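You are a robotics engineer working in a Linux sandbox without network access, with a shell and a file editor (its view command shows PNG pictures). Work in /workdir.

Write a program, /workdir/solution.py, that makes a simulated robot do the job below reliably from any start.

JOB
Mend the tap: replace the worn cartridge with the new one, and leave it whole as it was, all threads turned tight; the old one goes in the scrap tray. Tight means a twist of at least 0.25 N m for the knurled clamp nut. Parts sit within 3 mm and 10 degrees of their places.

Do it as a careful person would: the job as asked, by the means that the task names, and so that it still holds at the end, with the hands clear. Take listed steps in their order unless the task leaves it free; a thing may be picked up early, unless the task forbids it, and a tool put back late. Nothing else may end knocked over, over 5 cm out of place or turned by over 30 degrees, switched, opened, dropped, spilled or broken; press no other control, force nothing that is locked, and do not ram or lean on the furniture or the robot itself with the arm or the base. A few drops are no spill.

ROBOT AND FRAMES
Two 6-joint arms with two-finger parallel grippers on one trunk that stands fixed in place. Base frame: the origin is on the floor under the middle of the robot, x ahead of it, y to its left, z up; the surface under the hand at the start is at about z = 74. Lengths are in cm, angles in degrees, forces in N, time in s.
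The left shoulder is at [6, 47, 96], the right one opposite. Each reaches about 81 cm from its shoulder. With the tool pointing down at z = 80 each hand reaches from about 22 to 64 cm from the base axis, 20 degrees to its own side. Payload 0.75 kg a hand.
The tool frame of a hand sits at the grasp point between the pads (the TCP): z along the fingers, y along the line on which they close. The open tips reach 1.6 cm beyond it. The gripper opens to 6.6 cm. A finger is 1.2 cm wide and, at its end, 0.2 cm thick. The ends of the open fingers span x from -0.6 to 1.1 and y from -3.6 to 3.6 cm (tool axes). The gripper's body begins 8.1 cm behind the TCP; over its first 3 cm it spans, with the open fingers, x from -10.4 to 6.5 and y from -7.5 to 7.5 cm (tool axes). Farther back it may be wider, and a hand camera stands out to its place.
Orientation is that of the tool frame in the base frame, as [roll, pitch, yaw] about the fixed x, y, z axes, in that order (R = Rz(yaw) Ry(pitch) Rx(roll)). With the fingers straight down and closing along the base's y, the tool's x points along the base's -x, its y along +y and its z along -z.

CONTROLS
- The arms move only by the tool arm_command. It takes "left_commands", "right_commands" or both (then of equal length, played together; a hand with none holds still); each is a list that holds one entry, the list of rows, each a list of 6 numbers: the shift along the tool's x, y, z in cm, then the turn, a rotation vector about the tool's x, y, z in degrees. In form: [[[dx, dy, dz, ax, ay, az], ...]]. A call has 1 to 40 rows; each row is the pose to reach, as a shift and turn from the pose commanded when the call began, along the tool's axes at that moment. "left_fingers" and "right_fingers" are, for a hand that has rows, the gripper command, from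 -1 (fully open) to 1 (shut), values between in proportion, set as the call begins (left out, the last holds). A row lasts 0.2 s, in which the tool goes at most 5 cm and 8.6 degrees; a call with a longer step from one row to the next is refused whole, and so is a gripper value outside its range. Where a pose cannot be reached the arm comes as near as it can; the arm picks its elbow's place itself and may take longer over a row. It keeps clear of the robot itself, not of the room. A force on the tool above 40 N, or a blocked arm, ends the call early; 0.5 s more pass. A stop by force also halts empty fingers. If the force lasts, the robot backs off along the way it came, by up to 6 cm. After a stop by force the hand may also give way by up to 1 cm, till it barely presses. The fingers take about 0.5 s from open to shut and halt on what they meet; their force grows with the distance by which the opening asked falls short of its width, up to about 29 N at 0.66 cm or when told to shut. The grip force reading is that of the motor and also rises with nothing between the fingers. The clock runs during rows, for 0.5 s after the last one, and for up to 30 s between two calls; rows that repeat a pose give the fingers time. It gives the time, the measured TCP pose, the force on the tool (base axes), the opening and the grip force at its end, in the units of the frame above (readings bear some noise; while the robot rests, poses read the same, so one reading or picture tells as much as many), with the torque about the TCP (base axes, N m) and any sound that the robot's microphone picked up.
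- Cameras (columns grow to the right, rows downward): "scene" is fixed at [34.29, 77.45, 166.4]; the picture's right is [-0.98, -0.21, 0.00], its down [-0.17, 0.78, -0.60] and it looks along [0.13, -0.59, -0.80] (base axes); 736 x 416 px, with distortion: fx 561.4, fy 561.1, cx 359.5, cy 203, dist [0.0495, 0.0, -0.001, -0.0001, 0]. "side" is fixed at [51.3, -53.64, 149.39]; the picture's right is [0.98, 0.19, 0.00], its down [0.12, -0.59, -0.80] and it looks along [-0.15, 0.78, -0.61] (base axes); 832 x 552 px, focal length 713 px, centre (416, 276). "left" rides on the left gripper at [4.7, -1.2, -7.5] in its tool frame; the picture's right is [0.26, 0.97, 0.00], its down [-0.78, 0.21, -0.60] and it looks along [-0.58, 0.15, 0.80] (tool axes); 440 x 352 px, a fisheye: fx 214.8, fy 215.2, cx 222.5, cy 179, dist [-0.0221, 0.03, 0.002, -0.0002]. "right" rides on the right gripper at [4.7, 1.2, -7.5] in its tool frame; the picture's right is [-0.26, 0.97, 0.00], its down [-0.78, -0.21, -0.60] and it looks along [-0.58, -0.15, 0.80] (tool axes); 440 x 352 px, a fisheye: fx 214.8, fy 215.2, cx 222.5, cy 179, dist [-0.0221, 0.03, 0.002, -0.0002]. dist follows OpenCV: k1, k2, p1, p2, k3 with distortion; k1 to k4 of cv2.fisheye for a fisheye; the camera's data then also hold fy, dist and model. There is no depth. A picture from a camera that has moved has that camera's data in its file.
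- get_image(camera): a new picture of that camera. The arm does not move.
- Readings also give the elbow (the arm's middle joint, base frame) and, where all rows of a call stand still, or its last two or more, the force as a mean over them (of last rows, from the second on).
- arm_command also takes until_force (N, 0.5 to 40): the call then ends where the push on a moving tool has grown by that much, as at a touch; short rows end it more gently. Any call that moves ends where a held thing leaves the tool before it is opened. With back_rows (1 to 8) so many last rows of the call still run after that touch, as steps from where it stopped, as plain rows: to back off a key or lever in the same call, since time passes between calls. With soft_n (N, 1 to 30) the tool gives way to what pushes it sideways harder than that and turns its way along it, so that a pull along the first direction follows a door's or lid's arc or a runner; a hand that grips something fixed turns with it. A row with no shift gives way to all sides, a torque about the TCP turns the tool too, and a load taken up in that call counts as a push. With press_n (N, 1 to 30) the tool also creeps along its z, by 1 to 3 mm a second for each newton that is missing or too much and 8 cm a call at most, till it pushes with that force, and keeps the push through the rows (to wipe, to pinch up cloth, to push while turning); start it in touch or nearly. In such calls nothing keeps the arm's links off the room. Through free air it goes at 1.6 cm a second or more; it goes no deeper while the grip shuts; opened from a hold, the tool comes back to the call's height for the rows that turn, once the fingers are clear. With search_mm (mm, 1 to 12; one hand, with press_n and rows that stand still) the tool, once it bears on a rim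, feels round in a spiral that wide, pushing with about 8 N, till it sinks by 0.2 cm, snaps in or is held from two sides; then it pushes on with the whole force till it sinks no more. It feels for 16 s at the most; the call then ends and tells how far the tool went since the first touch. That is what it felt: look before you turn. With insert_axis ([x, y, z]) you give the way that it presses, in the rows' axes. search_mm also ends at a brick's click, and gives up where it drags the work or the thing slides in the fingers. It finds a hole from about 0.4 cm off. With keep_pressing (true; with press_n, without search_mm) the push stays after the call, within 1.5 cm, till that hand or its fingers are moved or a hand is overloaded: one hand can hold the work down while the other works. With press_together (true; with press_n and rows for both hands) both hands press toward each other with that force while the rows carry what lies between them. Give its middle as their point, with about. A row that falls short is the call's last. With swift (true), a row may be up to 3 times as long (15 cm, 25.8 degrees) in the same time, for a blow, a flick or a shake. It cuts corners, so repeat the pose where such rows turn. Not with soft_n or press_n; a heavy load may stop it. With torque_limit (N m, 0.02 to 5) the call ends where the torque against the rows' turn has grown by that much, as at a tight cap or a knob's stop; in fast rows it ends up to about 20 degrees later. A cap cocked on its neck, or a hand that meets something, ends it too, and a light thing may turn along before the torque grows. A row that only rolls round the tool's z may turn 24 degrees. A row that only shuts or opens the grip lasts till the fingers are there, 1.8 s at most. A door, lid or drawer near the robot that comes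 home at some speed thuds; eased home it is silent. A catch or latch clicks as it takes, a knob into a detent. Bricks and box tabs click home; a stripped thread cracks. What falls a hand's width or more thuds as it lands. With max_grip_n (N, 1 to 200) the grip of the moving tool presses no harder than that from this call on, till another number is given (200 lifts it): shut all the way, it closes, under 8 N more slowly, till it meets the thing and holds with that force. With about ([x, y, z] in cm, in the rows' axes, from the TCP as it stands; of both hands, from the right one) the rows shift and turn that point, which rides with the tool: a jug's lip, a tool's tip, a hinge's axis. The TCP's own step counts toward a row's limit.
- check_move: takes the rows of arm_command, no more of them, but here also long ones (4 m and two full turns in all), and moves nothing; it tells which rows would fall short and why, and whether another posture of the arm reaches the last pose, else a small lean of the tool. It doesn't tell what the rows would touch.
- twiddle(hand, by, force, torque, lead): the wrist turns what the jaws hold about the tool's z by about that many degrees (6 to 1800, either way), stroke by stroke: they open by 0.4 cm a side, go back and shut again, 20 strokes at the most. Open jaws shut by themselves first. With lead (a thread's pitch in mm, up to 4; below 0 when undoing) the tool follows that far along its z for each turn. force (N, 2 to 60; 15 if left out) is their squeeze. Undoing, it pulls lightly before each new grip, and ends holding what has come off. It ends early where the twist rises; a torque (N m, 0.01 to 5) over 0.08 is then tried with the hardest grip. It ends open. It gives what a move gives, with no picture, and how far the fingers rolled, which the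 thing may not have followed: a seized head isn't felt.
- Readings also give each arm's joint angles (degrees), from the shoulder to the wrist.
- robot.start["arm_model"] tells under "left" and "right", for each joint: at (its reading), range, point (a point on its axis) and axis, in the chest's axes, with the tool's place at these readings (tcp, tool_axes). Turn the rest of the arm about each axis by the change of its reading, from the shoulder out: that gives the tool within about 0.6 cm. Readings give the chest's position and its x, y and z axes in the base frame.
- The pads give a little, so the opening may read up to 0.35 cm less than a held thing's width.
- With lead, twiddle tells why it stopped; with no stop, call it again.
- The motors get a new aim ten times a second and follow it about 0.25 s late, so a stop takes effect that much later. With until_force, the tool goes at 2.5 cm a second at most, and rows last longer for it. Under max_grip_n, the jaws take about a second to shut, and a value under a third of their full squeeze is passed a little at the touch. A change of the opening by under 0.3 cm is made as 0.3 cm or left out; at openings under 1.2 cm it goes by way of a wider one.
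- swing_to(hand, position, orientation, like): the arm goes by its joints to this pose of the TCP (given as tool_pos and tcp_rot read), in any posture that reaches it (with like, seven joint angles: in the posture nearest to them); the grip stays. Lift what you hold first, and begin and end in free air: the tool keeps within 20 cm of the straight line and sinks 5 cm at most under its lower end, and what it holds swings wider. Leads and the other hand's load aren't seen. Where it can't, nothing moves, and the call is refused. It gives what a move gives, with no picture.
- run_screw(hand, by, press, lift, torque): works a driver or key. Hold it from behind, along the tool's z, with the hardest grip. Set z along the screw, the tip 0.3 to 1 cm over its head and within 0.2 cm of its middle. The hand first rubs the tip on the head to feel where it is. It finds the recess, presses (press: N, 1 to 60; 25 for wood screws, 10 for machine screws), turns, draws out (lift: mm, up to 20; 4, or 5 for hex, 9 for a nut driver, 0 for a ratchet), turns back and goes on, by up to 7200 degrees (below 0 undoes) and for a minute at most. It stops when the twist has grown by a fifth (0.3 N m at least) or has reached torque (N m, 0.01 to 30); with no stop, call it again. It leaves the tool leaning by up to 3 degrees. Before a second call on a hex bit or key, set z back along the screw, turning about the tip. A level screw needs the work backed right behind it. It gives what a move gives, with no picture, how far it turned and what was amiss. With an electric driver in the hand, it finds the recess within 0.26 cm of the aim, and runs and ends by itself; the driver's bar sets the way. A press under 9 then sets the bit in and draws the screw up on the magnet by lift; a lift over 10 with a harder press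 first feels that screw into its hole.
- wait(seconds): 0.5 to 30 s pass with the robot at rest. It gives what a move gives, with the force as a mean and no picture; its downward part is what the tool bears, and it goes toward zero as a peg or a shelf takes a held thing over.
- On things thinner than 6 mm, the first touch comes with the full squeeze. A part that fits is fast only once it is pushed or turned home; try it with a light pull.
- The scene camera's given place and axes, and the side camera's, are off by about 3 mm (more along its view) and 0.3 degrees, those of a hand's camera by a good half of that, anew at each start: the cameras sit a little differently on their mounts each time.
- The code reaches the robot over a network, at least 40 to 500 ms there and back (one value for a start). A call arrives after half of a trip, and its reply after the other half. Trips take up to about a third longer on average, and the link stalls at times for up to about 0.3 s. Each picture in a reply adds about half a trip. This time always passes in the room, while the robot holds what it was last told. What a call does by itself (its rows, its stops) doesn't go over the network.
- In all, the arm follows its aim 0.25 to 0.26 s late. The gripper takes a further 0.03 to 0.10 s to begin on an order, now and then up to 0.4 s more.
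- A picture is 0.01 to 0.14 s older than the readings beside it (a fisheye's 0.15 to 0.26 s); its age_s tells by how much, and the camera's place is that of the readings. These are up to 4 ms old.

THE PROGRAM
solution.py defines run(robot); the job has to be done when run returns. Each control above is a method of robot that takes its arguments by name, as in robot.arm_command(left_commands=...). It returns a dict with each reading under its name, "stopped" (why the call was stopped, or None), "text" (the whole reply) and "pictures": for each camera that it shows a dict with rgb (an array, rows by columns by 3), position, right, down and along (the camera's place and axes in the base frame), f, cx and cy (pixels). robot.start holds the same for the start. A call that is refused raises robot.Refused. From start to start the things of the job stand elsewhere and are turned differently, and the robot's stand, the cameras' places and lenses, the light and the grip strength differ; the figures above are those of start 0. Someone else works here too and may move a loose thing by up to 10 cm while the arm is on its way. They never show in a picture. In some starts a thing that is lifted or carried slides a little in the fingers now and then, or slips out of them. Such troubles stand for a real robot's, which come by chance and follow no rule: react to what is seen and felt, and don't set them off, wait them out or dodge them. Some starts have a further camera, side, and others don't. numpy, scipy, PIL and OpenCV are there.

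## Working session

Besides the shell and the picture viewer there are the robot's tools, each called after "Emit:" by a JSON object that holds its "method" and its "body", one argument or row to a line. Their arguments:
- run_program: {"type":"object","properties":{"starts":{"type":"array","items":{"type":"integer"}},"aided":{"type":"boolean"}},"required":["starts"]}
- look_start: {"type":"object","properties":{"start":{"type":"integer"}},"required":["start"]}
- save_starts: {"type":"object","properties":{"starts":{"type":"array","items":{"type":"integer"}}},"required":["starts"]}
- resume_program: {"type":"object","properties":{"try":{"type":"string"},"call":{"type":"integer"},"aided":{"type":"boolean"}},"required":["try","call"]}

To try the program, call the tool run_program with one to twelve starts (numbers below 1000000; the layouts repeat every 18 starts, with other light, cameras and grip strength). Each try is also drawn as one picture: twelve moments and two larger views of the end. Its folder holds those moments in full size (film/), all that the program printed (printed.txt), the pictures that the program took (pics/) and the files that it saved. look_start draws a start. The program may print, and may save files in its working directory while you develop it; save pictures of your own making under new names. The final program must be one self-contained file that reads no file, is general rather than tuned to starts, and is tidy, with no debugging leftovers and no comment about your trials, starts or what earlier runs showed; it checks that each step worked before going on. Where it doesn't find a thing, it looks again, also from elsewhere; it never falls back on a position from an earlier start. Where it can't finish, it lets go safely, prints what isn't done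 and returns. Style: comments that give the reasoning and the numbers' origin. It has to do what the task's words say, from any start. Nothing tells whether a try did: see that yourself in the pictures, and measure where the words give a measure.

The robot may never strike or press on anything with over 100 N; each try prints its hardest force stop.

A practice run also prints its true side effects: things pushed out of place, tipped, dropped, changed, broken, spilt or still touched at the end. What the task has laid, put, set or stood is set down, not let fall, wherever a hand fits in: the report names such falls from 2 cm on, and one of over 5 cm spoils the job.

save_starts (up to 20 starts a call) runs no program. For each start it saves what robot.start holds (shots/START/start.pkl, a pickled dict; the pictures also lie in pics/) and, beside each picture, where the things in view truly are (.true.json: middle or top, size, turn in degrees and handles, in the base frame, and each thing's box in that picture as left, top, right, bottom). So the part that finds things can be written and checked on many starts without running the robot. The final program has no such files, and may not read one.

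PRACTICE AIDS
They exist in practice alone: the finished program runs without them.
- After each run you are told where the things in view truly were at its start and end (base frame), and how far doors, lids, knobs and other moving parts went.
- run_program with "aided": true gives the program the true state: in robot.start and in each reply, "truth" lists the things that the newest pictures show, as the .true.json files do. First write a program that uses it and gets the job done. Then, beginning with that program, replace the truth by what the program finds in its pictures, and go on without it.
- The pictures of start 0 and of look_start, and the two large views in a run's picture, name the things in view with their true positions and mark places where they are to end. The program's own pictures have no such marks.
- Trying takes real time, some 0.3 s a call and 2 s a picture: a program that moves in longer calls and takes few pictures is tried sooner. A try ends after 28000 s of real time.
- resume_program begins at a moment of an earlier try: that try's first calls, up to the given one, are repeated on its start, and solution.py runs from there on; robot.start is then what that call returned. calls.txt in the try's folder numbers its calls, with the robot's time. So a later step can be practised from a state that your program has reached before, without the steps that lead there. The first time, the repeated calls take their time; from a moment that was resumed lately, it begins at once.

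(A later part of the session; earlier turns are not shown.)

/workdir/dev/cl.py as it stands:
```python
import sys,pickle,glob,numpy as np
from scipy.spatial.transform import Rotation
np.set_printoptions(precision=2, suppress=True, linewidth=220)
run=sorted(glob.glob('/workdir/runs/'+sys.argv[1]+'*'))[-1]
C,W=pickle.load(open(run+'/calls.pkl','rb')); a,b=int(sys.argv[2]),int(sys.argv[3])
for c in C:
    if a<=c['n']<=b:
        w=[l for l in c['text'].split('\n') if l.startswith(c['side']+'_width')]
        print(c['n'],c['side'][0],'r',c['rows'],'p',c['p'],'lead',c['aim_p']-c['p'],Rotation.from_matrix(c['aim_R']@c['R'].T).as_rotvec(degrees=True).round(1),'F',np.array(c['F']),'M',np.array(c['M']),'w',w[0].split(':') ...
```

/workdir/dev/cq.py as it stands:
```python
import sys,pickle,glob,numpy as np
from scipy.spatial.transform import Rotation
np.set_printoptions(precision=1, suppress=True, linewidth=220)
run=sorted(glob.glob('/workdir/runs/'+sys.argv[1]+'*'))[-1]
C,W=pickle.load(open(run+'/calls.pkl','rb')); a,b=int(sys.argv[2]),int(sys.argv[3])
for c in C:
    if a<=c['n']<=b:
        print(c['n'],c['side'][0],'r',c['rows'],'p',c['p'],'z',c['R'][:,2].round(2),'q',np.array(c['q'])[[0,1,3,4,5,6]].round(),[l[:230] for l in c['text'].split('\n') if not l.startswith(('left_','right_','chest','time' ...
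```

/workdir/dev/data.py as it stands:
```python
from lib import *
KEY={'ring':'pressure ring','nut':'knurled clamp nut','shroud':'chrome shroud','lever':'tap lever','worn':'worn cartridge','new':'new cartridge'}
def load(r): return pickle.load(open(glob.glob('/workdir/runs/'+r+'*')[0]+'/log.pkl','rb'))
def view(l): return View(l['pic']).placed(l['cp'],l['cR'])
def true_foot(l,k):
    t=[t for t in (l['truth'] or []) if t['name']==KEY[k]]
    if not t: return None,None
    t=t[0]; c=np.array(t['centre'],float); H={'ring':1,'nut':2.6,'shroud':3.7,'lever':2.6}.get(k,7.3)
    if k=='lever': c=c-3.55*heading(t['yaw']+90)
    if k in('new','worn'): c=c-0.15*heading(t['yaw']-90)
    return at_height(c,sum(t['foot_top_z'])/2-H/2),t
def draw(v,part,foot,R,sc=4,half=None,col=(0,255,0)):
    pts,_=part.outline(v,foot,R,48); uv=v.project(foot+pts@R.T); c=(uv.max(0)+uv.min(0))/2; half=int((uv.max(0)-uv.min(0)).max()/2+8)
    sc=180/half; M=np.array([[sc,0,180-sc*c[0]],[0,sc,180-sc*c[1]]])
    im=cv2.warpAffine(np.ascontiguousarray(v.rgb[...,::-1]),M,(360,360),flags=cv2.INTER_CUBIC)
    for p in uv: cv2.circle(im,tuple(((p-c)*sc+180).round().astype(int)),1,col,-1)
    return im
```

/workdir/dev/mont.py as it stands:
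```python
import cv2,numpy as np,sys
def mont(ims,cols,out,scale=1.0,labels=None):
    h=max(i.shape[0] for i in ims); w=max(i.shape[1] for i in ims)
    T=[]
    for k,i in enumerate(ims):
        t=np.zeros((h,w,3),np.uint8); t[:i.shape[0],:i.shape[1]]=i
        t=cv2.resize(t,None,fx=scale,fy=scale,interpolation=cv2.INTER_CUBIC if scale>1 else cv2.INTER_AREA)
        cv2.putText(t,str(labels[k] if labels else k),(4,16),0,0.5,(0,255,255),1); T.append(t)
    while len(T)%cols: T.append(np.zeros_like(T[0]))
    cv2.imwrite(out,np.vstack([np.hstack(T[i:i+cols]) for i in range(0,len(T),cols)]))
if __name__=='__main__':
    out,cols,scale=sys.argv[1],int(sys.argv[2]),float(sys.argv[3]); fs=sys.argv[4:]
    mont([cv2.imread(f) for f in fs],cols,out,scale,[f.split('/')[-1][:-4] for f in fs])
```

View /workdir/v/b.png

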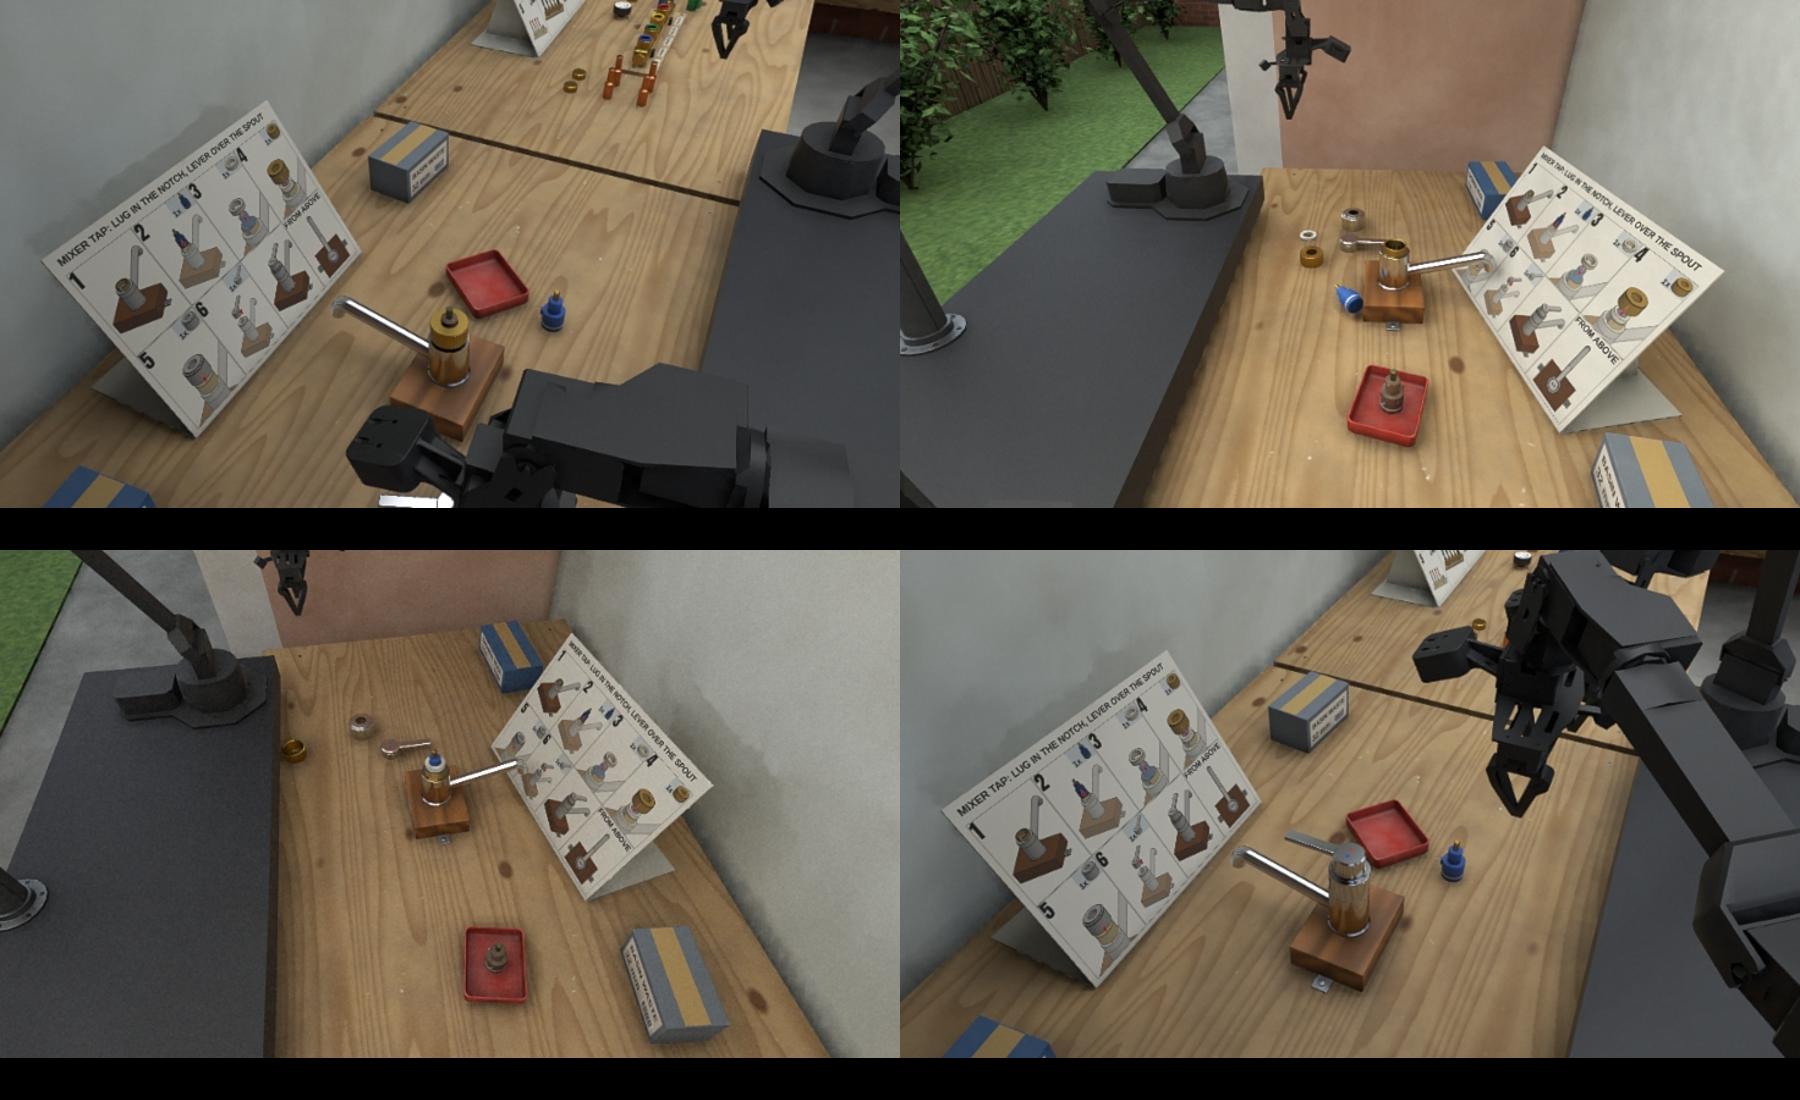

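View /workdir/v/a.png

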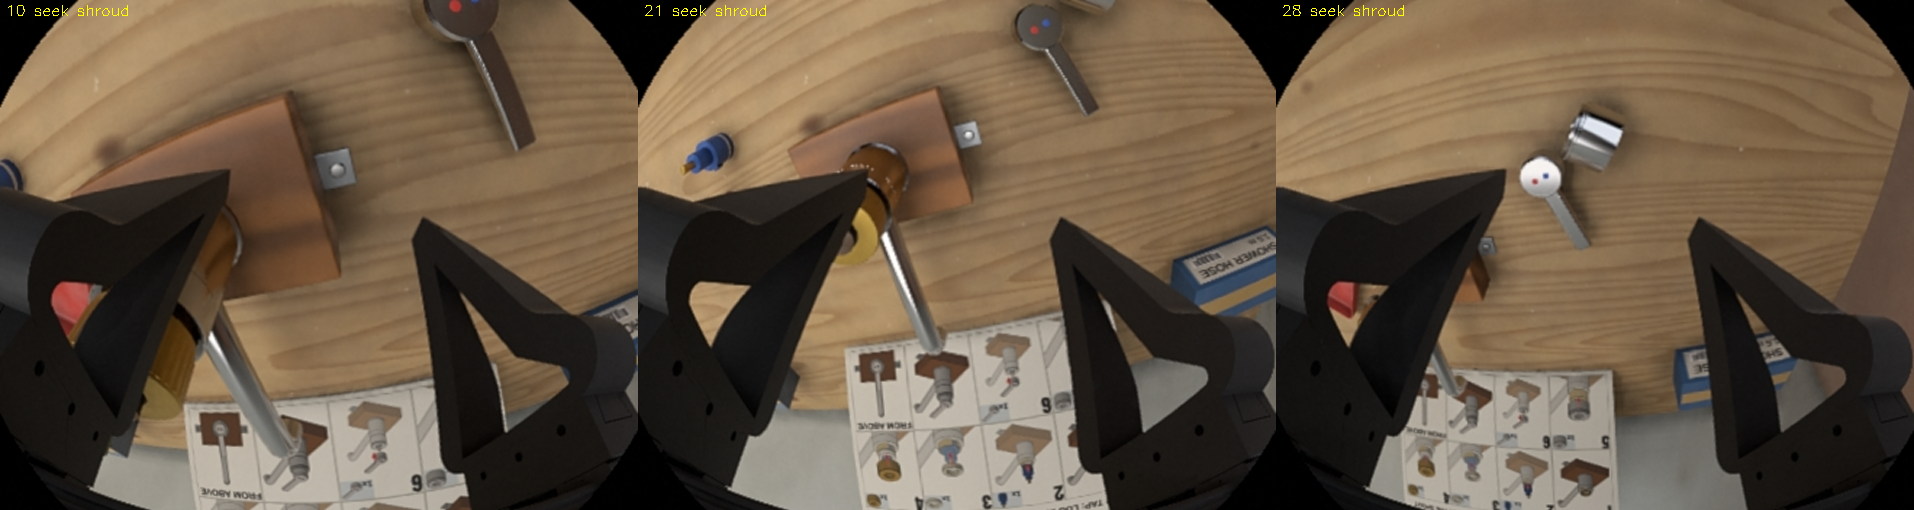

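```bash
cd /workdir && grep -n "" runs/044_start5/trace.txt | sed -n '/FOUND clamp/,$p' | cut -c1-200 | head -12; grep -n "^>" runs/044_start5/trace.txt | sed -n '/pick_up clamp/p' | head -3; python3 dev/cq.py 044_start5 355 385 | cut -c1-330; python3 dev/cq.py 044_start2 219 246 | cut -c1-150;  python3 dev/cl.py 044_start2 228 246 | cut -c1-200
```

```text
182:FOUND clamp nut [20.9 35.1 75.1] inverted T [20.5, 35.2] y-162 t180 z74.0
183:> pick_up clamp nut n 357 t 716 wall 665
184:    fit 58 clamp nu-INV q 0.61 [20.93 35.16 74.02] d [0.03 0.04 0.02] tilt 0.1 yaw 0.0 T [20.5, 35.2] y-162 t180 z74.0
185:    grip left 0 calls 21 w 6.61 j6 29 held None F [ 0.3 -2.  -2.1]
186:something was in the way to the clamp nut; trying again
187:> recover clamp nut n 382 t 742 wall 683
188:> retrieve clamp nut n 383 t 744 wall 684
189:> seek clamp nut n 383 t 744 wall 684
190:    fit 59 clamp nu q 0.50 [20.9  35.16 74.03] d [-0.03 -0.    0.03] tilt 0.1 yaw 0.0 T [20.5, 35.2] y-162 t180 z74.0
191:    fit 59 clamp nu-INV q 0.80 [20.9  35.16 74.04] d [-0.04 -0.    0.04] tilt 0.1 yaw 0.0 T [20.5, 35.2] y-162 t180 z74.0
192:    lying 59 clamp nu q 0.44 [20.16 35.19 76.46] head -3 T [20.5, 35.2] y-162 t180 z74.0
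193:FOUND clamp nut [20.9 35.2 75.1] inverted T [20.5, 35.2] y-162 t180 z74.0
140:> pick_up clamp nut n 304 t 594 wall 565
183:> pick_up clamp nut n 357 t 716 wall 665
194:> pick_up clamp nut n 387 t 750 wall 690
355 l r 7 p [20.5 35.1 95.9] z [ 0.  0. -1.] q [ 41. -31. 138.  -2.  71.   0.] ["left joints allow a turn about the tool's z of: [170.0, -170.0]"]
356 l r 9 p [20.5 35.1 85.4] z [ 0.  0. -1.] q [ 41. -17. 152.  -2.  44.   1.] ["left hand out of reach, approached as far as the arm can: row 7 (row 7: the arm would meet the robot's body; short by 1.0 cm and 0.0 degrees)", "left joints allow a turn about the tool's z of: [0.0, -80.0]"]
358 l r 9 p [20.4 35.1 96.6] z [ 0.  0. -1.] q [ 41. -31. 137.  -2.  73.  -0.] ["left joints allow a turn about the tool's z of: [170.0, -170.0]"]
359 l r 7 p [20.8 34.8 96.1] z [ 0. -0. -1.] q [ 40. -30. 137.  -1.  72.  28.] ["left joints allow a turn about the tool's z of: [200.0, -140.0]"]
360 l r 10 p [21.1 34.7 82.4] z [ 0. -0. -1.] q [ 40.  -9. 153.  -1.  35.  29.] ["left joints allow a turn about the tool's z of: [10.0, -30.0]"]
362 l r 3 p [20.7 34.9 80.4] z [ 0. -0. -1.] q [ 40.  -4. 155.  -2.  28.  30.] ["left joints allow a turn about the tool's z of: [0.0, -20.0]"]
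363 l r 2 p [20.7 34.9 80.4] z [ 0. -0. -1.] q [ 40.  -4. 155.  -2.  28.  30.] ["left hand out of reach, approached as far as the arm can: row 1 (row 1: the arm would meet the robot's body; short by 1.4 cm and 0.0 degrees)", "left joints allow a turn about the tool's z of: [0.0, -20.0]"]
364 l r 2 p [20.7 34.9 80.3] z [ 0. -0. -1.] q [ 40.  -4. 155.  -2.  28.  30.] ["left hand out of reach, approached as far as the arm can: row 1 (row 1: the arm would meet the robot's body; short by 1.4 cm and 0.0 degrees)", "left joints allow a turn about the tool's z of: [0.0, -20.0]"]
365 l r 2 p [20.7 34.9 80.3] z [ 0. -0. -1.] q [ 40.  -4. 155.  -2.  28.  30.] ["left hand out of reach, approached as far as the arm can: row 1 (row 1: the arm would meet the robot's body; short by 1.3 cm and 0.0 degrees)", "left joints allow a turn about the tool's z of: [0.0, -20.0]"]
366 l r 2 p [20.7 35.  80.3] z [ 0. -0. -1.] q [ 40.  -4. 155.  -2.  28.  30.] ["left hand out of reach, approached as far as the arm can: row 1 (row 1: the arm would meet the robot's body; short by 1.5 cm and 0.0 degrees)", "left joints allow a turn about the tool's z of: [0.0, -20.0]"]
367 l r 2 p [20.7 35.  80.3] z [ 0. -0. -1.] q [ 40.  -4. 155.  -2.  28.  30.] ["left hand out of reach, approached as far as the arm can: row 1 (row 1: the arm would meet the robot's body; short by 1.4 cm and 0.0 degrees)", "left joints allow a turn about the tool's z of: [0.0, -20.0]"]
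368 l r 2 p [20.7 35.  80.3] z [ 0. -0. -1.] q [ 40.  -4. 155.  -2.  28.  30.] ["left hand out of reach, approached as far as the arm can: row 1 (row 1: the arm would meet the robot's body; short by 1.4 cm and 0.0 degrees)", "left joints allow a turn about the tool's z of: [0.0, -20.0]"]
369 l r 2 p [20.7 35.  80.3] z [ 0. -0. -1.] q [ 40.  -4. 155.  -2.  28.  30.] ["left hand out of reach, approached as far as the arm can: row 1 (row 1: the arm would meet the robot's body; short by 1.5 cm and 0.0 degrees)", "left joints allow a turn about the tool's z of: [0.0, -20.0]"]
370 l r 2 p [20.7 35.  80.3] z [ 0. -0. -1.] q [ 40.  -4. 155.  -2.  28.  30.] ["left hand out of reach, approached as far as the arm can: row 1 (row 1: the arm would meet the robot's body; short by 1.4 cm and 0.0 degrees)", "left joints allow a turn about the tool's z of: [0.0, -20.0]"]
371 l r 2 p [20.7 35.  80.3] z [ 0. -0. -1.] q [ 40.  -4. 155.  -2.  28.  30.] ["left hand out of reach, approached as far as the arm can: row 1 (row 1: the arm would meet the robot's body; short by 1.3 cm and 0.0 degrees)", "left joints allow a turn about the tool's z of: [0.0, -20.0]"]
372 l r 2 p [20.7 35.  80.3] z [ 0. -0. -1.] q [ 40.  -4. 155.  -2.  28.  30.] ["left hand out of reach, approached as far as the arm can: row 1 (row 1: the arm would meet the robot's body; short by 1.4 cm and 0.0 degrees)", "left joints allow a turn about the tool's z of: [0.0, -20.0]"]
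373 l r 2 p [20.7 35.  80.3] z [ 0. -0. -1.] q [ 40.  -4. 155.  -2.  28.  30.] ["left hand out of reach, approached as far as the arm can: row 1 (row 1: the arm would meet the robot's body; short by 1.4 cm and 0.0 degrees)", "left joints allow a turn about the tool's z of: [0.0, -20.0]"]
374 l r 2 p [20.6 35.  80.3] z [ 0. -0. -1.] q [ 40.  -4. 155.  -2.  28.  30.] ["left hand out of reach, approached as far as the arm can: row 1 (row 1: the arm would meet the robot's body; short by 1.4 cm and 0.0 degrees)", "left joints allow a turn about the tool's z of: [0.0, -20.0]"]
375 l r 2 p [20.6 35.  80.3] z [ 0. -0. -1.] q [ 40.  -4. 155.  -2.  28.  30.] ["left hand out of reach, approached as far as the arm can: row 1 (row 1: the arm would meet the robot's body; short by 1.4 cm and 0.0 degrees)", "left joints allow a turn about the tool's z of: [0.0, -20.0]"]
376 l r 2 p [20.6 35.  80.3] z [ 0. -0. -1.] q [ 40.  -4. 155.  -2.  28.  30.] ["left hand out of reach, approached as far as the arm can: row 1 (row 1: the arm would meet the robot's body; short by 1.4 cm and 0.0 degrees)", "left joints allow a turn about the tool's z of: [0.0, -20.0]"]
377 l r 2 p [20.6 35.  80.3] z [ 0. -0. -1.] q [ 40.  -4. 155.  -2.  28.  30.] ["left hand out of reach, approached as far as the arm can: row 1 (row 1: the arm would meet the robot's body; short by 1.4 cm and 0.0 degrees)", "left joints allow a turn about the tool's z of: [0.0, -20.0]"]
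378 l r 2 p [20.6 35.  80.3] z [ 0. -0. -1.] q [ 40.  -4. 155.  -2.  28.  30.] ["left hand out of reach, approached as far as the arm can: row 1 (row 1: the arm would meet the robot's body; short by 1.4 cm and 0.0 degrees)", "left joints allow a turn about the tool's z of: [0.0, -20.0]"]
379 l r 2 p [20.6 35.  80.3] z [ 0. -0. -1.] q [ 40.  -4. 155.  -2.  28.  30.] ["left hand out of reach, approached as far as the arm can: row 1 (row 1: the arm would meet the robot's body; short by 1.4 cm and 0.0 degrees)", "left joints allow a turn about the tool's z of: [0.0, -20.0]"]
380 l r 2 p [20.6 35.  80.3] z [ 0. -0. -1.] q [ 40.  -4. 155.  -2.  28.  30.] ["left hand out of reach, approached as far as the arm can: row 1 (row 1: the arm would meet the robot's body; short by 1.4 cm and 0.0 degrees)", "left joints allow a turn about the tool's z of: [0.0, -20.0]"]
381 l r 2 p [20.6 35.  80.3] z [ 0. -0. -1.] q [ 40.  -4. 155.  -2.  28.  30.] ["left hand out of reach, approached as far as the arm can: row 1 (row 1: the arm would meet the robot's body; short by 1.4 cm and 0.0 degrees)", "left joints allow a turn about the tool's z of: [0.0, -20.0]"]
382 l r 2 p [20.6 35.1 80.3] z [ 0. -0. -1.] q [ 40.  -4. 155.  -2.  29.  30.] ["left joints allow a turn about the tool's z of: [0.0, -20.0]"]
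383 l r 5 p [20.4 35.3 85.1] z [ 0.  0. -1.] q [ 40. -16. 152.  -1.  44.  30.] ["left joints allow a turn about the tool's z of: [200.0, -140.0]"]
384 l r 9 p [20.  35.4 96.6] z [ 0.  0. -1.] q [ 41. -32. 138.  -1.  74.  30.] ["left joints allow a turn about the tool's z of: [200.0, -140.0]"]
385 l r 7 p [20.3 35.  96.1] z [ 0. -0. -1.] q [ 41. -31. 138.  -1.  72.   0.] ["left joints allow a turn about the tool's z of: [170.0, -170.0]"]
220 l r 20 p [38.7 24.  96.3] z [ 0.4 -0.1 -0.9] q [ 41.  -2. 114. -17.  47.  -4.] ["left joints allow a turn about the tool's z of: [170.0, -180.0]"]
221 l r 10 p [39.2 23.4 83.6] z [ 0.4 -0.1 -0.9] q [ 41.  14. 124. -32.  24.  14.] ["left joints allow a turn about the tool's z of: [190.0, -160.0]"]
223 l r 2 p [38.9 24.  83.2] z [ 0.4 -0.1 -0.9] q [ 41.  14. 125. -32.  24.  13.] ["left joints allow a turn about the tool's z of: [190.0, -160.0]"]
225 l r 2 p [38.9 24.1 83.1] z [ 0.4 -0.1 -0.9] q [ 41.  14. 125. -32.  24.  13.] ["left joints allow a turn about the tool's z of: [190.0, -160.0]"]
226 l r 3 p [39.  24.1 81.2] z [ 0.4 -0.1 -0.9] q [ 41.  17. 125. -36.  21.  17.] ["left joints allow a turn about the tool's z of: [190.0, -160.0]"]
227 l r 2 p [39.  24.1 80.2] z [ 0.4 -0.1 -0.9] q [ 41.  18. 125. -38.  20.  20.] ["left joints allow a turn about the tool's z of: [190.0, -150.0]"]
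228 l r 2 p [38.9 24.1 80.2] z [ 0.4 -0.1 -0.9] q [ 41.  18. 125. -38.  20.  20.] ["left joints allow a turn about the tool's z of: [190.0, -150.0]"]
229 l r 2 p [38.9 24.1 80.1] z [ 0.4 -0.1 -0.9] q [ 41.  18. 125. -38.  20.  19.] ["left joints allow a turn about the tool's z of: [190.0, -150.0]"]
230 l r 2 p [38.9 24.2 80.1] z [ 0.4 -0.1 -0.9] q [ 41.  18. 125. -38.  20.  19.] ["left joints allow a turn about the tool's z of: [190.0, -150.0]"]
231 l r 2 p [38.9 24.2 80.1] z [ 0.4 -0.1 -0.9] q [ 41.  19. 125. -38.  20.  19.] ["left joints allow a turn about the tool's z of: [190.0, -150.0]"]
232 l r 2 p [38.9 24.2 80.1] z [ 0.4 -0.1 -0.9] q [ 41.  19. 125. -38.  20.  20.] ["left joints allow a turn about the tool's z of: [190.0, -150.0]"]
233 l r 2 p [38.8 24.2 80. ] z [ 0.4 -0.1 -0.9] q [ 41.  19. 125. -38.  20.  20.] ["left joints allow a turn about the tool's z of: [190.0, -150.0]"]
234 l r 2 p [39.  24.2 80. ] z [ 0.4 -0.1 -0.9] q [ 41.  19. 125. -39.  20.  20.] ["left joints allow a turn about the tool's z of: [190.0, -150.0]"]
235 l r 2 p [39.  24.1 80. ] z [ 0.4 -0.1 -0.9] q [ 41.  19. 125. -40.  20.  22.] ["left joints allow a turn about the tool's z of: [190.0, -150.0]"]
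236 l r 2 p [38.8 24.1 79.9] z [ 0.4 -0.1 -0.9] q [ 41.  19. 125. -38.  20.  20.] ["left joints allow a turn about the tool's z of: [190.0, -150.0]"]
237 l r 2 p [39.  24.1 79.9] z [ 0.4 -0.1 -0.9] q [ 41.  19. 125. -39.  19.  20.] ["left joints allow a turn about the tool's z of: [190.0, -150.0]"]
238 l r 2 p [38.9 24.1 79.9] z [ 0.4 -0.1 -0.9] q [ 41.  19. 125. -39.  20.  21.] ["left joints allow a turn about the tool's z of: [190.0, -150.0]"]
239 l r 2 p [38.8 24.  79.9] z [ 0.4 -0.1 -0.9] q [ 41.  19. 125. -38.  20.  20.] ["left joints allow a turn about the tool's z of: [190.0, -150.0]"]
240 l r 2 p [39.  24.1 80. ] z [ 0.4 -0.1 -0.9] q [ 41.  19. 125. -40.  20.  21.] ["left joints allow a turn about the tool's z of: [190.0, -150.0]"]
241 l r 2 p [38.9 24.1 79.9] z [ 0.4 -0.1 -0.9] q [ 41.  19. 125. -38.  20.  19.] ["left joints allow a turn about the tool's z of: [190.0, -150.0]"]
242 l r 2 p [39.1 24.2 79.9] z [ 0.4 -0.1 -0.9] q [ 41.  19. 125. -40.  20.  21.] ["left joints allow a turn about the tool's z of: [190.0, -150.0]"]
243 l r 2 p [39.  24.1 79.9] z [ 0.4 -0.1 -0.9] q [ 41.  19. 125. -40.  20.  21.] ["left joints allow a turn about the tool's z of: [190.0, -150.0]"]
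244 l r 2 p [38.9 24.1 79.9] z [ 0.4 -0.1 -0.9] q [ 41.  19. 125. -38.  20.  20.] ["left joints allow a turn about the tool's z of: [190.0, -150.0]"]
245 l r 2 p [38.9 24.1 79.9] z [ 0.4 -0.1 -0.9] q [ 41.  19. 125. -38.  20.  20.] ["left joints allow a turn about the tool's z of: [190.0, -150.0]"]
246 l r 2 p [38.8 24.2 79.8] z [ 0.4 -0.1 -0.9] q [ 41.  19. 125. -38.  20.  19.] ["left joints allow a turn about the tool's z of: [190.0, -150.0]"]
228 l r 2 p [38.94 24.13 80.19] lead [ 0.13 -0.03  0.12] [-0.3  0.   0.1] F [ 0.4 -0.9  2. ] M [0.09 0.06 0.14] w  4.4  
229 l r 2 p [38.89 24.12 80.11] lead [ 0.16 -0.03  0.19] [-0.3 -0.1  0.2] F [-1.1 -0.6  2. ] M [0.13 0.02 0.03] w  4.4  
230 l r 2 p [38.89 24.16 80.1 ] lead [ 0.19 -0.06  0.2 ] [-0.3 -0.2  0.3] F [-0.3 -0.6  1.5] M [0.14 0.03 0.01] w  4.4  
231 l r 2 p [38.92 24.22 80.09] lead [ 0.2  -0.16  0.21] [-0.2 -0.4  0.2] F [-0.5 -0.4  1.9] M [0.   0.01 0.04] w  4.4  
232 l r 2 p [38.93 24.23 80.08] lead [ 0.19 -0.26  0.22] [-0.1 -0.6 -0.1] F [-0.5  1.5  1.4] M [-0.04  0.    0.03] w  4.4  
233 l r 2 p [38.8  24.19 79.96] lead [ 0.31 -0.33  0.34] [-0.2 -0.8 -0.2] F [-1.7  2.9  1.3] M [-0.17 -0.01 -0.03] w  4.4  
234 l r 2 p [38.97 24.18 80.02] lead [ 0.27 -0.38  0.28] [-0.6 -0.6  0.1] F [-0.8  1.1  2.3] M [0.14 0.04 0.1 ] w  4.4  
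235 l r 2 p [39.01 24.13 79.99] lead [ 0.18 -0.39  0.31] [-0.5 -0.3 -0.3] F [-1.8  1.   1.7] M [0.11 0.04 0.08] w  4.4  
236 l r 2 p [38.82 24.1  79.91] lead [ 0.29 -0.36  0.39] [-0.4 -0.6 -0.3] F [-1.7  1.2  1.5] M [ 0.05 -0.02 -0.02] w  4.4  
237 l r 2 p [38.96 24.06 79.94] lead [ 0.25 -0.3   0.36] [-0.4 -0.5  0.1] F [-0.6  0.9  1.3] M [ 0.   -0.01 -0.02] w  4.4  
238 l r 2 p [38.94 24.05 79.94] lead [ 0.23 -0.22  0.36] [-0.4 -0.3 -0.1] F [-1.6  1.   1.2] M [-0.17  0.01 -0.04] w  4.4  
239 l r 2 p [38.8  24.02 79.88] lead [ 0.36 -0.12  0.42] [-0.4 -0.7  0. ] F [-1.7  0.7  1.3] M [-0.02  0.05  0.01] w  4.4  
240 l r 2 p [38.99 24.1  79.96] lead [ 0.29 -0.09  0.34] [-0.4 -0.4 -0.1] F [-0.7  0.1  2. ] M [0.07 0.05 0.05] w  4.4  
241 l r 2 p [38.89 24.15 79.88] lead [ 0.32 -0.12  0.42] [-0.4 -0.7  0.1] F [ 0.5 -0.4  0.2] M [ 0.01  0.02 -0.03] w  4.4  
242 l r 2 p [39.06 24.22 79.92] lead [ 0.19 -0.21  0.38] [-0.5 -0.5 -0.1] F [-0.6 -0.5  1.2] M [-0.11  0.01  0.  ] w  4.4  
243 l r 2 p [39.   24.14 79.93] lead [ 0.11 -0.23  0.37] [-0.6 -0.3 -0. ] F [-0.2 -0.6  0.4] M [0.12 0.02 0.04] w  4.4  
244 l r 2 p [38.86 24.1  79.87] lead [ 0.17 -0.2   0.43] [-0.7 -0.5  0.1] F [-1.2  0.4  0.4] M [-0.11 -0.01 -0.09] w  4.4  
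245 l r 2 p [38.85 24.1  79.87] lead [ 0.25 -0.18  0.43] [-0.7 -0.8  0.1] F [-0.9  1.   0.3] M [-0.09 -0.04 -0.07] w  4.4  
246 l r 2 p [38.75 24.17 79.84] lead [ 0.34 -0.23  0.76] [-0.8 -1.1  0.2] F [ 1.4 -0.8 -0.8] M [0.09 0.07 0.08] w  4.4  
```

```bash
cd /workdir && cat dev/off.py dev/lib.py; cat runs/044_start4/pics/087_scene.json | head -40; grep -n "" runs/044_start10/trace.txt | sed -n '/DROP worn/,$p' | cut -c1-170 | head -70
```

```text
from data import *
from PIL import Image
def pic(f):
    d=json.load(open(f[:-3]+'json')); d['rgb']=np.array(Image.open(f).convert('RGB')); return d
class Off:
    def __init__(s,run):
        s.run=run=glob.glob('/workdir/runs/'+run)[0]
        sc=sorted(glob.glob(run+'/pics/*_scene.png'))[:2]; s0=View(pic(sc[0])); views=[View(pic(sc[1])).placed(s0.p,s0.R),s0]
        b=s.b=Bench(); block=next(x for x in map(find_block,views) if x is not None)
        b.hide_tap(block,4.5)
        for v in views: b.add(v)
        top=at_height(block,LEVER_TOP); dots=[]
        s.files={int(f.split('/')[-1].split('_')[0]):f for f in glob.glob(run+'/pics/*_left.png')+glob.glob(run+'/pics/*_right.png')}
        for i,n in enumerate(sorted(s.files)[1:7]):
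            v,sc=b.match(View(pic(s.files[n])),1.5,3); d=find_dots(v,top,5 if i==0 else 1) if i<5 else None; b.add(v)
            if d is not None: top=v.hit(d,LEVER_TOP).mean(0); dots.append((len(b.views)-1,d)); b.hide_tap(top,3.5)
        b.adjust(); o=np.array([b.views[i].p for i,d in dots]); r=np.array([b.views[i].rays(d) for i,d in dots])
        top=(meet(o,r[:,0])+meet(o,r[:,1]))/2; s.tap=at_height(top,BENCH_Z); b.rescale((LEVER_TOP-BENCH_Z)/(top[2]-BENCH_Z),s.tap); s.scene=b.views[0]
    def view(s,n): return s.b.match(View(pic(s.files[n])),1.5,3)[0]
import glob,pickle,json,time,sys
exec(''.join(open(f).read() for f in sorted(glob.glob('/workdir/src/*.py'))))
np.set_printoptions(precision=2, suppress=True, linewidth=160)
from mont import mont
def start(s): return pickle.load(open(f'/workdir/shots/{s}/start.pkl','rb'))
def truth(s):
    o={}
    for f in glob.glob(f'/workdir/shots/{s}/pics/*.true.json'):
        for t in json.load(open(f))['things']: o[t['name']]=t
    return o
{"position": [23.26, 71.02, 155.1], "right": [-0.9039, -0.4277, 0.0], "down": [-0.2821, 0.5963, -0.7515], "along": [0.3214, -0.6793, -0.6597], "f": 561.4, "cx": 359.5, "cy": 203.0, "fy": 561.1, "dist": [0.0495, 0.0, -0.001, -0.0001, 0], "model": "radial", "age_s": 0.013}65:DROP worn cartridge in scrap worn from [41. -0. 90.]
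66:the worn cartridge slipped; trying again
67:> recover worn cartridge n 174 t 372 wall 362
68:> retrieve worn cartridge n 176 t 374 wall 363
69:> seek worn cartridge n 176 t 374 wall 363
70:    fit 24 worn car q 0.33 [49.16 -3.13 73.99] d [ 4.95  1.7  -0.01] tilt 0.3 yaw -0.0 T [35.6, -6.2] y138 t90 z73.5
71:    lying 24 worn car q 0.27 [39.25 -1.42 75.73] head 48 T [35.6, -6.2] y138 t90 z73.5
72:    changes [(33, 24), (41, 46), (37, -4), (51, -27), (29, 35), (35, -37), (32, -18), (62, 32)]
73:    fit 25 worn car q 0.00 [38.05 45.15 74.  ] d [-2.95 -1.35 -0.  ] tilt 0.1 yaw 0.0 T [35.6, -6.2] y138 t90 z73.5
74:    lying 25 worn car q 0.16 [40.14 42.25 75.79] head -69 T [35.6, -6.2] y138 t90 z73.5
75:    fit 26 worn car q 0.30 [33.05 -4.1  73.97] d [-4.45 -0.1  -0.03] tilt 0.4 yaw 0.0 T [35.6, -6.2] y138 t90 z73.5
76:    lying 26 worn car q 0.82 [35.62 -5.41 75.81] head -132 T [35.6, -6.2] y138 t90 z73.5
77:    fit 27 worn car q 0.00 [36.   -4.99 74.  ] d [0. 0. 0.] tilt 0.0 yaw 0.0 T [35.6, -6.2] y138 t90 z73.5
78:    lying 27 worn car q 0.78 [35.64 -5.41 75.8 ] head -132 T [35.6, -6.2] y138 t90 z73.5
79:FOUND worn cartridge [36.  -5.  75.8] lies T [35.6, -6.2] y138 t90 z73.5
80:> stand_up worn cartridge n 192 t 429 wall 407
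81:> take_lying worn cartridge n 195 t 441 wall 415
82:    lying 28 worn car q 0.72 [35.66 -5.37 75.81] head -132 T [35.6, -6.2] y138 t90 z73.5
83:    lying 29 worn car q 0.79 [35.61 -5.39 75.91] head -132 T [35.6, -6.2] y138 t90 z73.5
84:    press 3   5s d [ 0.19 -0.3  -2.49] F [-2.7  5.6  5.9] | anchored d [-0.01  0.    0.  ] F [ 3.6 -3.9 -1. ] foot [37.34  2.32 75.86] w 2.06
85:> take_lying worn cartridge n 221 t 492 wall 457
86:    lying 30 worn car q 0.78 [37.92 -0.95 75.88] head -81 T [37.9, -1.7] y-171 t90 z73.8
87:    lying 31 worn car q 0.76 [37.9  -0.89 75.82] head -81 T [37.9, -1.7] y-171 t90 z73.8
88:    press 3   5s d [-0.06 -0.02 -3.48] F [-2.6 -2.6  6.5] | anchored d [0.   0.01 0.  ] F [ 2.4  3.  -1.5] foot [38.01 -1.8  73.91] w 2.04
89:> seek worn cartridge n 246 t 550 wall 499
90:    fit 32 worn car q 0.74 [38.05 -1.57 74.  ] d [ 0.04  0.23 -0.  ] tilt 0.0 yaw -0.0 T [38.1, -2.5] y17 t0 z74.0
91:    lying 32 worn car q 0.28 [39.32 -2.23 75.8 ] head -54 T [38.1, -2.5] y17 t0 z74.0
92:FOUND worn cartridge [38.  -1.6 77. ] upright T [38.1, -2.5] y17 t0 z74.0
93:> pick_up worn cartridge n 251 t 569 wall 512
94:    fit 33 worn car q 0.81 [38.06 -1.57 74.02] d [0.01 0.01 0.02] tilt 0.0 yaw -0.0 T [38.1, -2.5] y17 t0 z74.0
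95:    fit 34 worn car q 0.71 [38.11 -1.67 74.03] d [ 0.04 -0.11  0.01] tilt 1.0 yaw 0.0 T [38.1, -2.5] y17 t0 z74.0
96:    grip left 0 calls 9 w 2.06 j6 0 held [ 0.25 -0.01  5.4 ] F [ 2.3 -2.6  5.3]
97:> stand_aside worn cartridge n 264 t 586 wall 526
98:    fit 35 worn car q 0.64 [52.71 44.21 90.96] d [0.1  0.01 0.04] tilt 2.1 yaw 52.3 T [53.1, 43.4] y70 t2 z90.8
99:    fit 35 worn car q 0.67 [52.74 44.21 91.05] d [0.12 0.01 0.12] tilt 2.6 yaw 52.3 T [53.1, 43.4] y70 t2 z90.8
100:> set_down worn cartridge n 267 t 596 wall 537
101:    press 3   5s d [ 0.09  0.   -2.35] F [-0.2 -0.1  8.3] | anchored d [ 0.    0.   -0.01] F [0.2 0.  2.5] foot [50.21 43.89 74.05] w 2.06
102:    fit 36 worn car q 0.78 [50.11 43.85 74.02] d [-0.1  -0.04  0.02] tilt 0.6 yaw 52.4 T [50.5, 43.2] y69 t0 z74.0
103:> seek worn cartridge n 273 t 609 wall 549
104:    fit 37 worn car q 0.81 [50.06 43.8  74.05] d [-0.05 -0.05  0.05] tilt 0.1 yaw -0.0 T [50.5, 43.2] y69 t0 z74.0
105:    lying 37 worn car q 0.09 [51.35 42.25 75.7 ] head -50 T [50.5, 43.2] y69 t0 z74.0
106:FOUND worn cartridge [50.1 43.8 77.1] upright T [50.5, 43.2] y69 t0 z74.0
107:> scrap worn cartridge n 275 t 612 wall 553
108:> pick_up worn cartridge n 275 t 612 wall 553
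109:Stopped: the worn cartridge is, or has to go, out of reach.  Not done: scrapping the worn cartridge, finding the notch, fitting the new cartridge, fitting the pressur
110:> leave n 275 t 612 wall 553
111:wall 559 {'get_image': (41, 32), 'arm_command': (221, 437), 'swing_to': (16, 17)}
```

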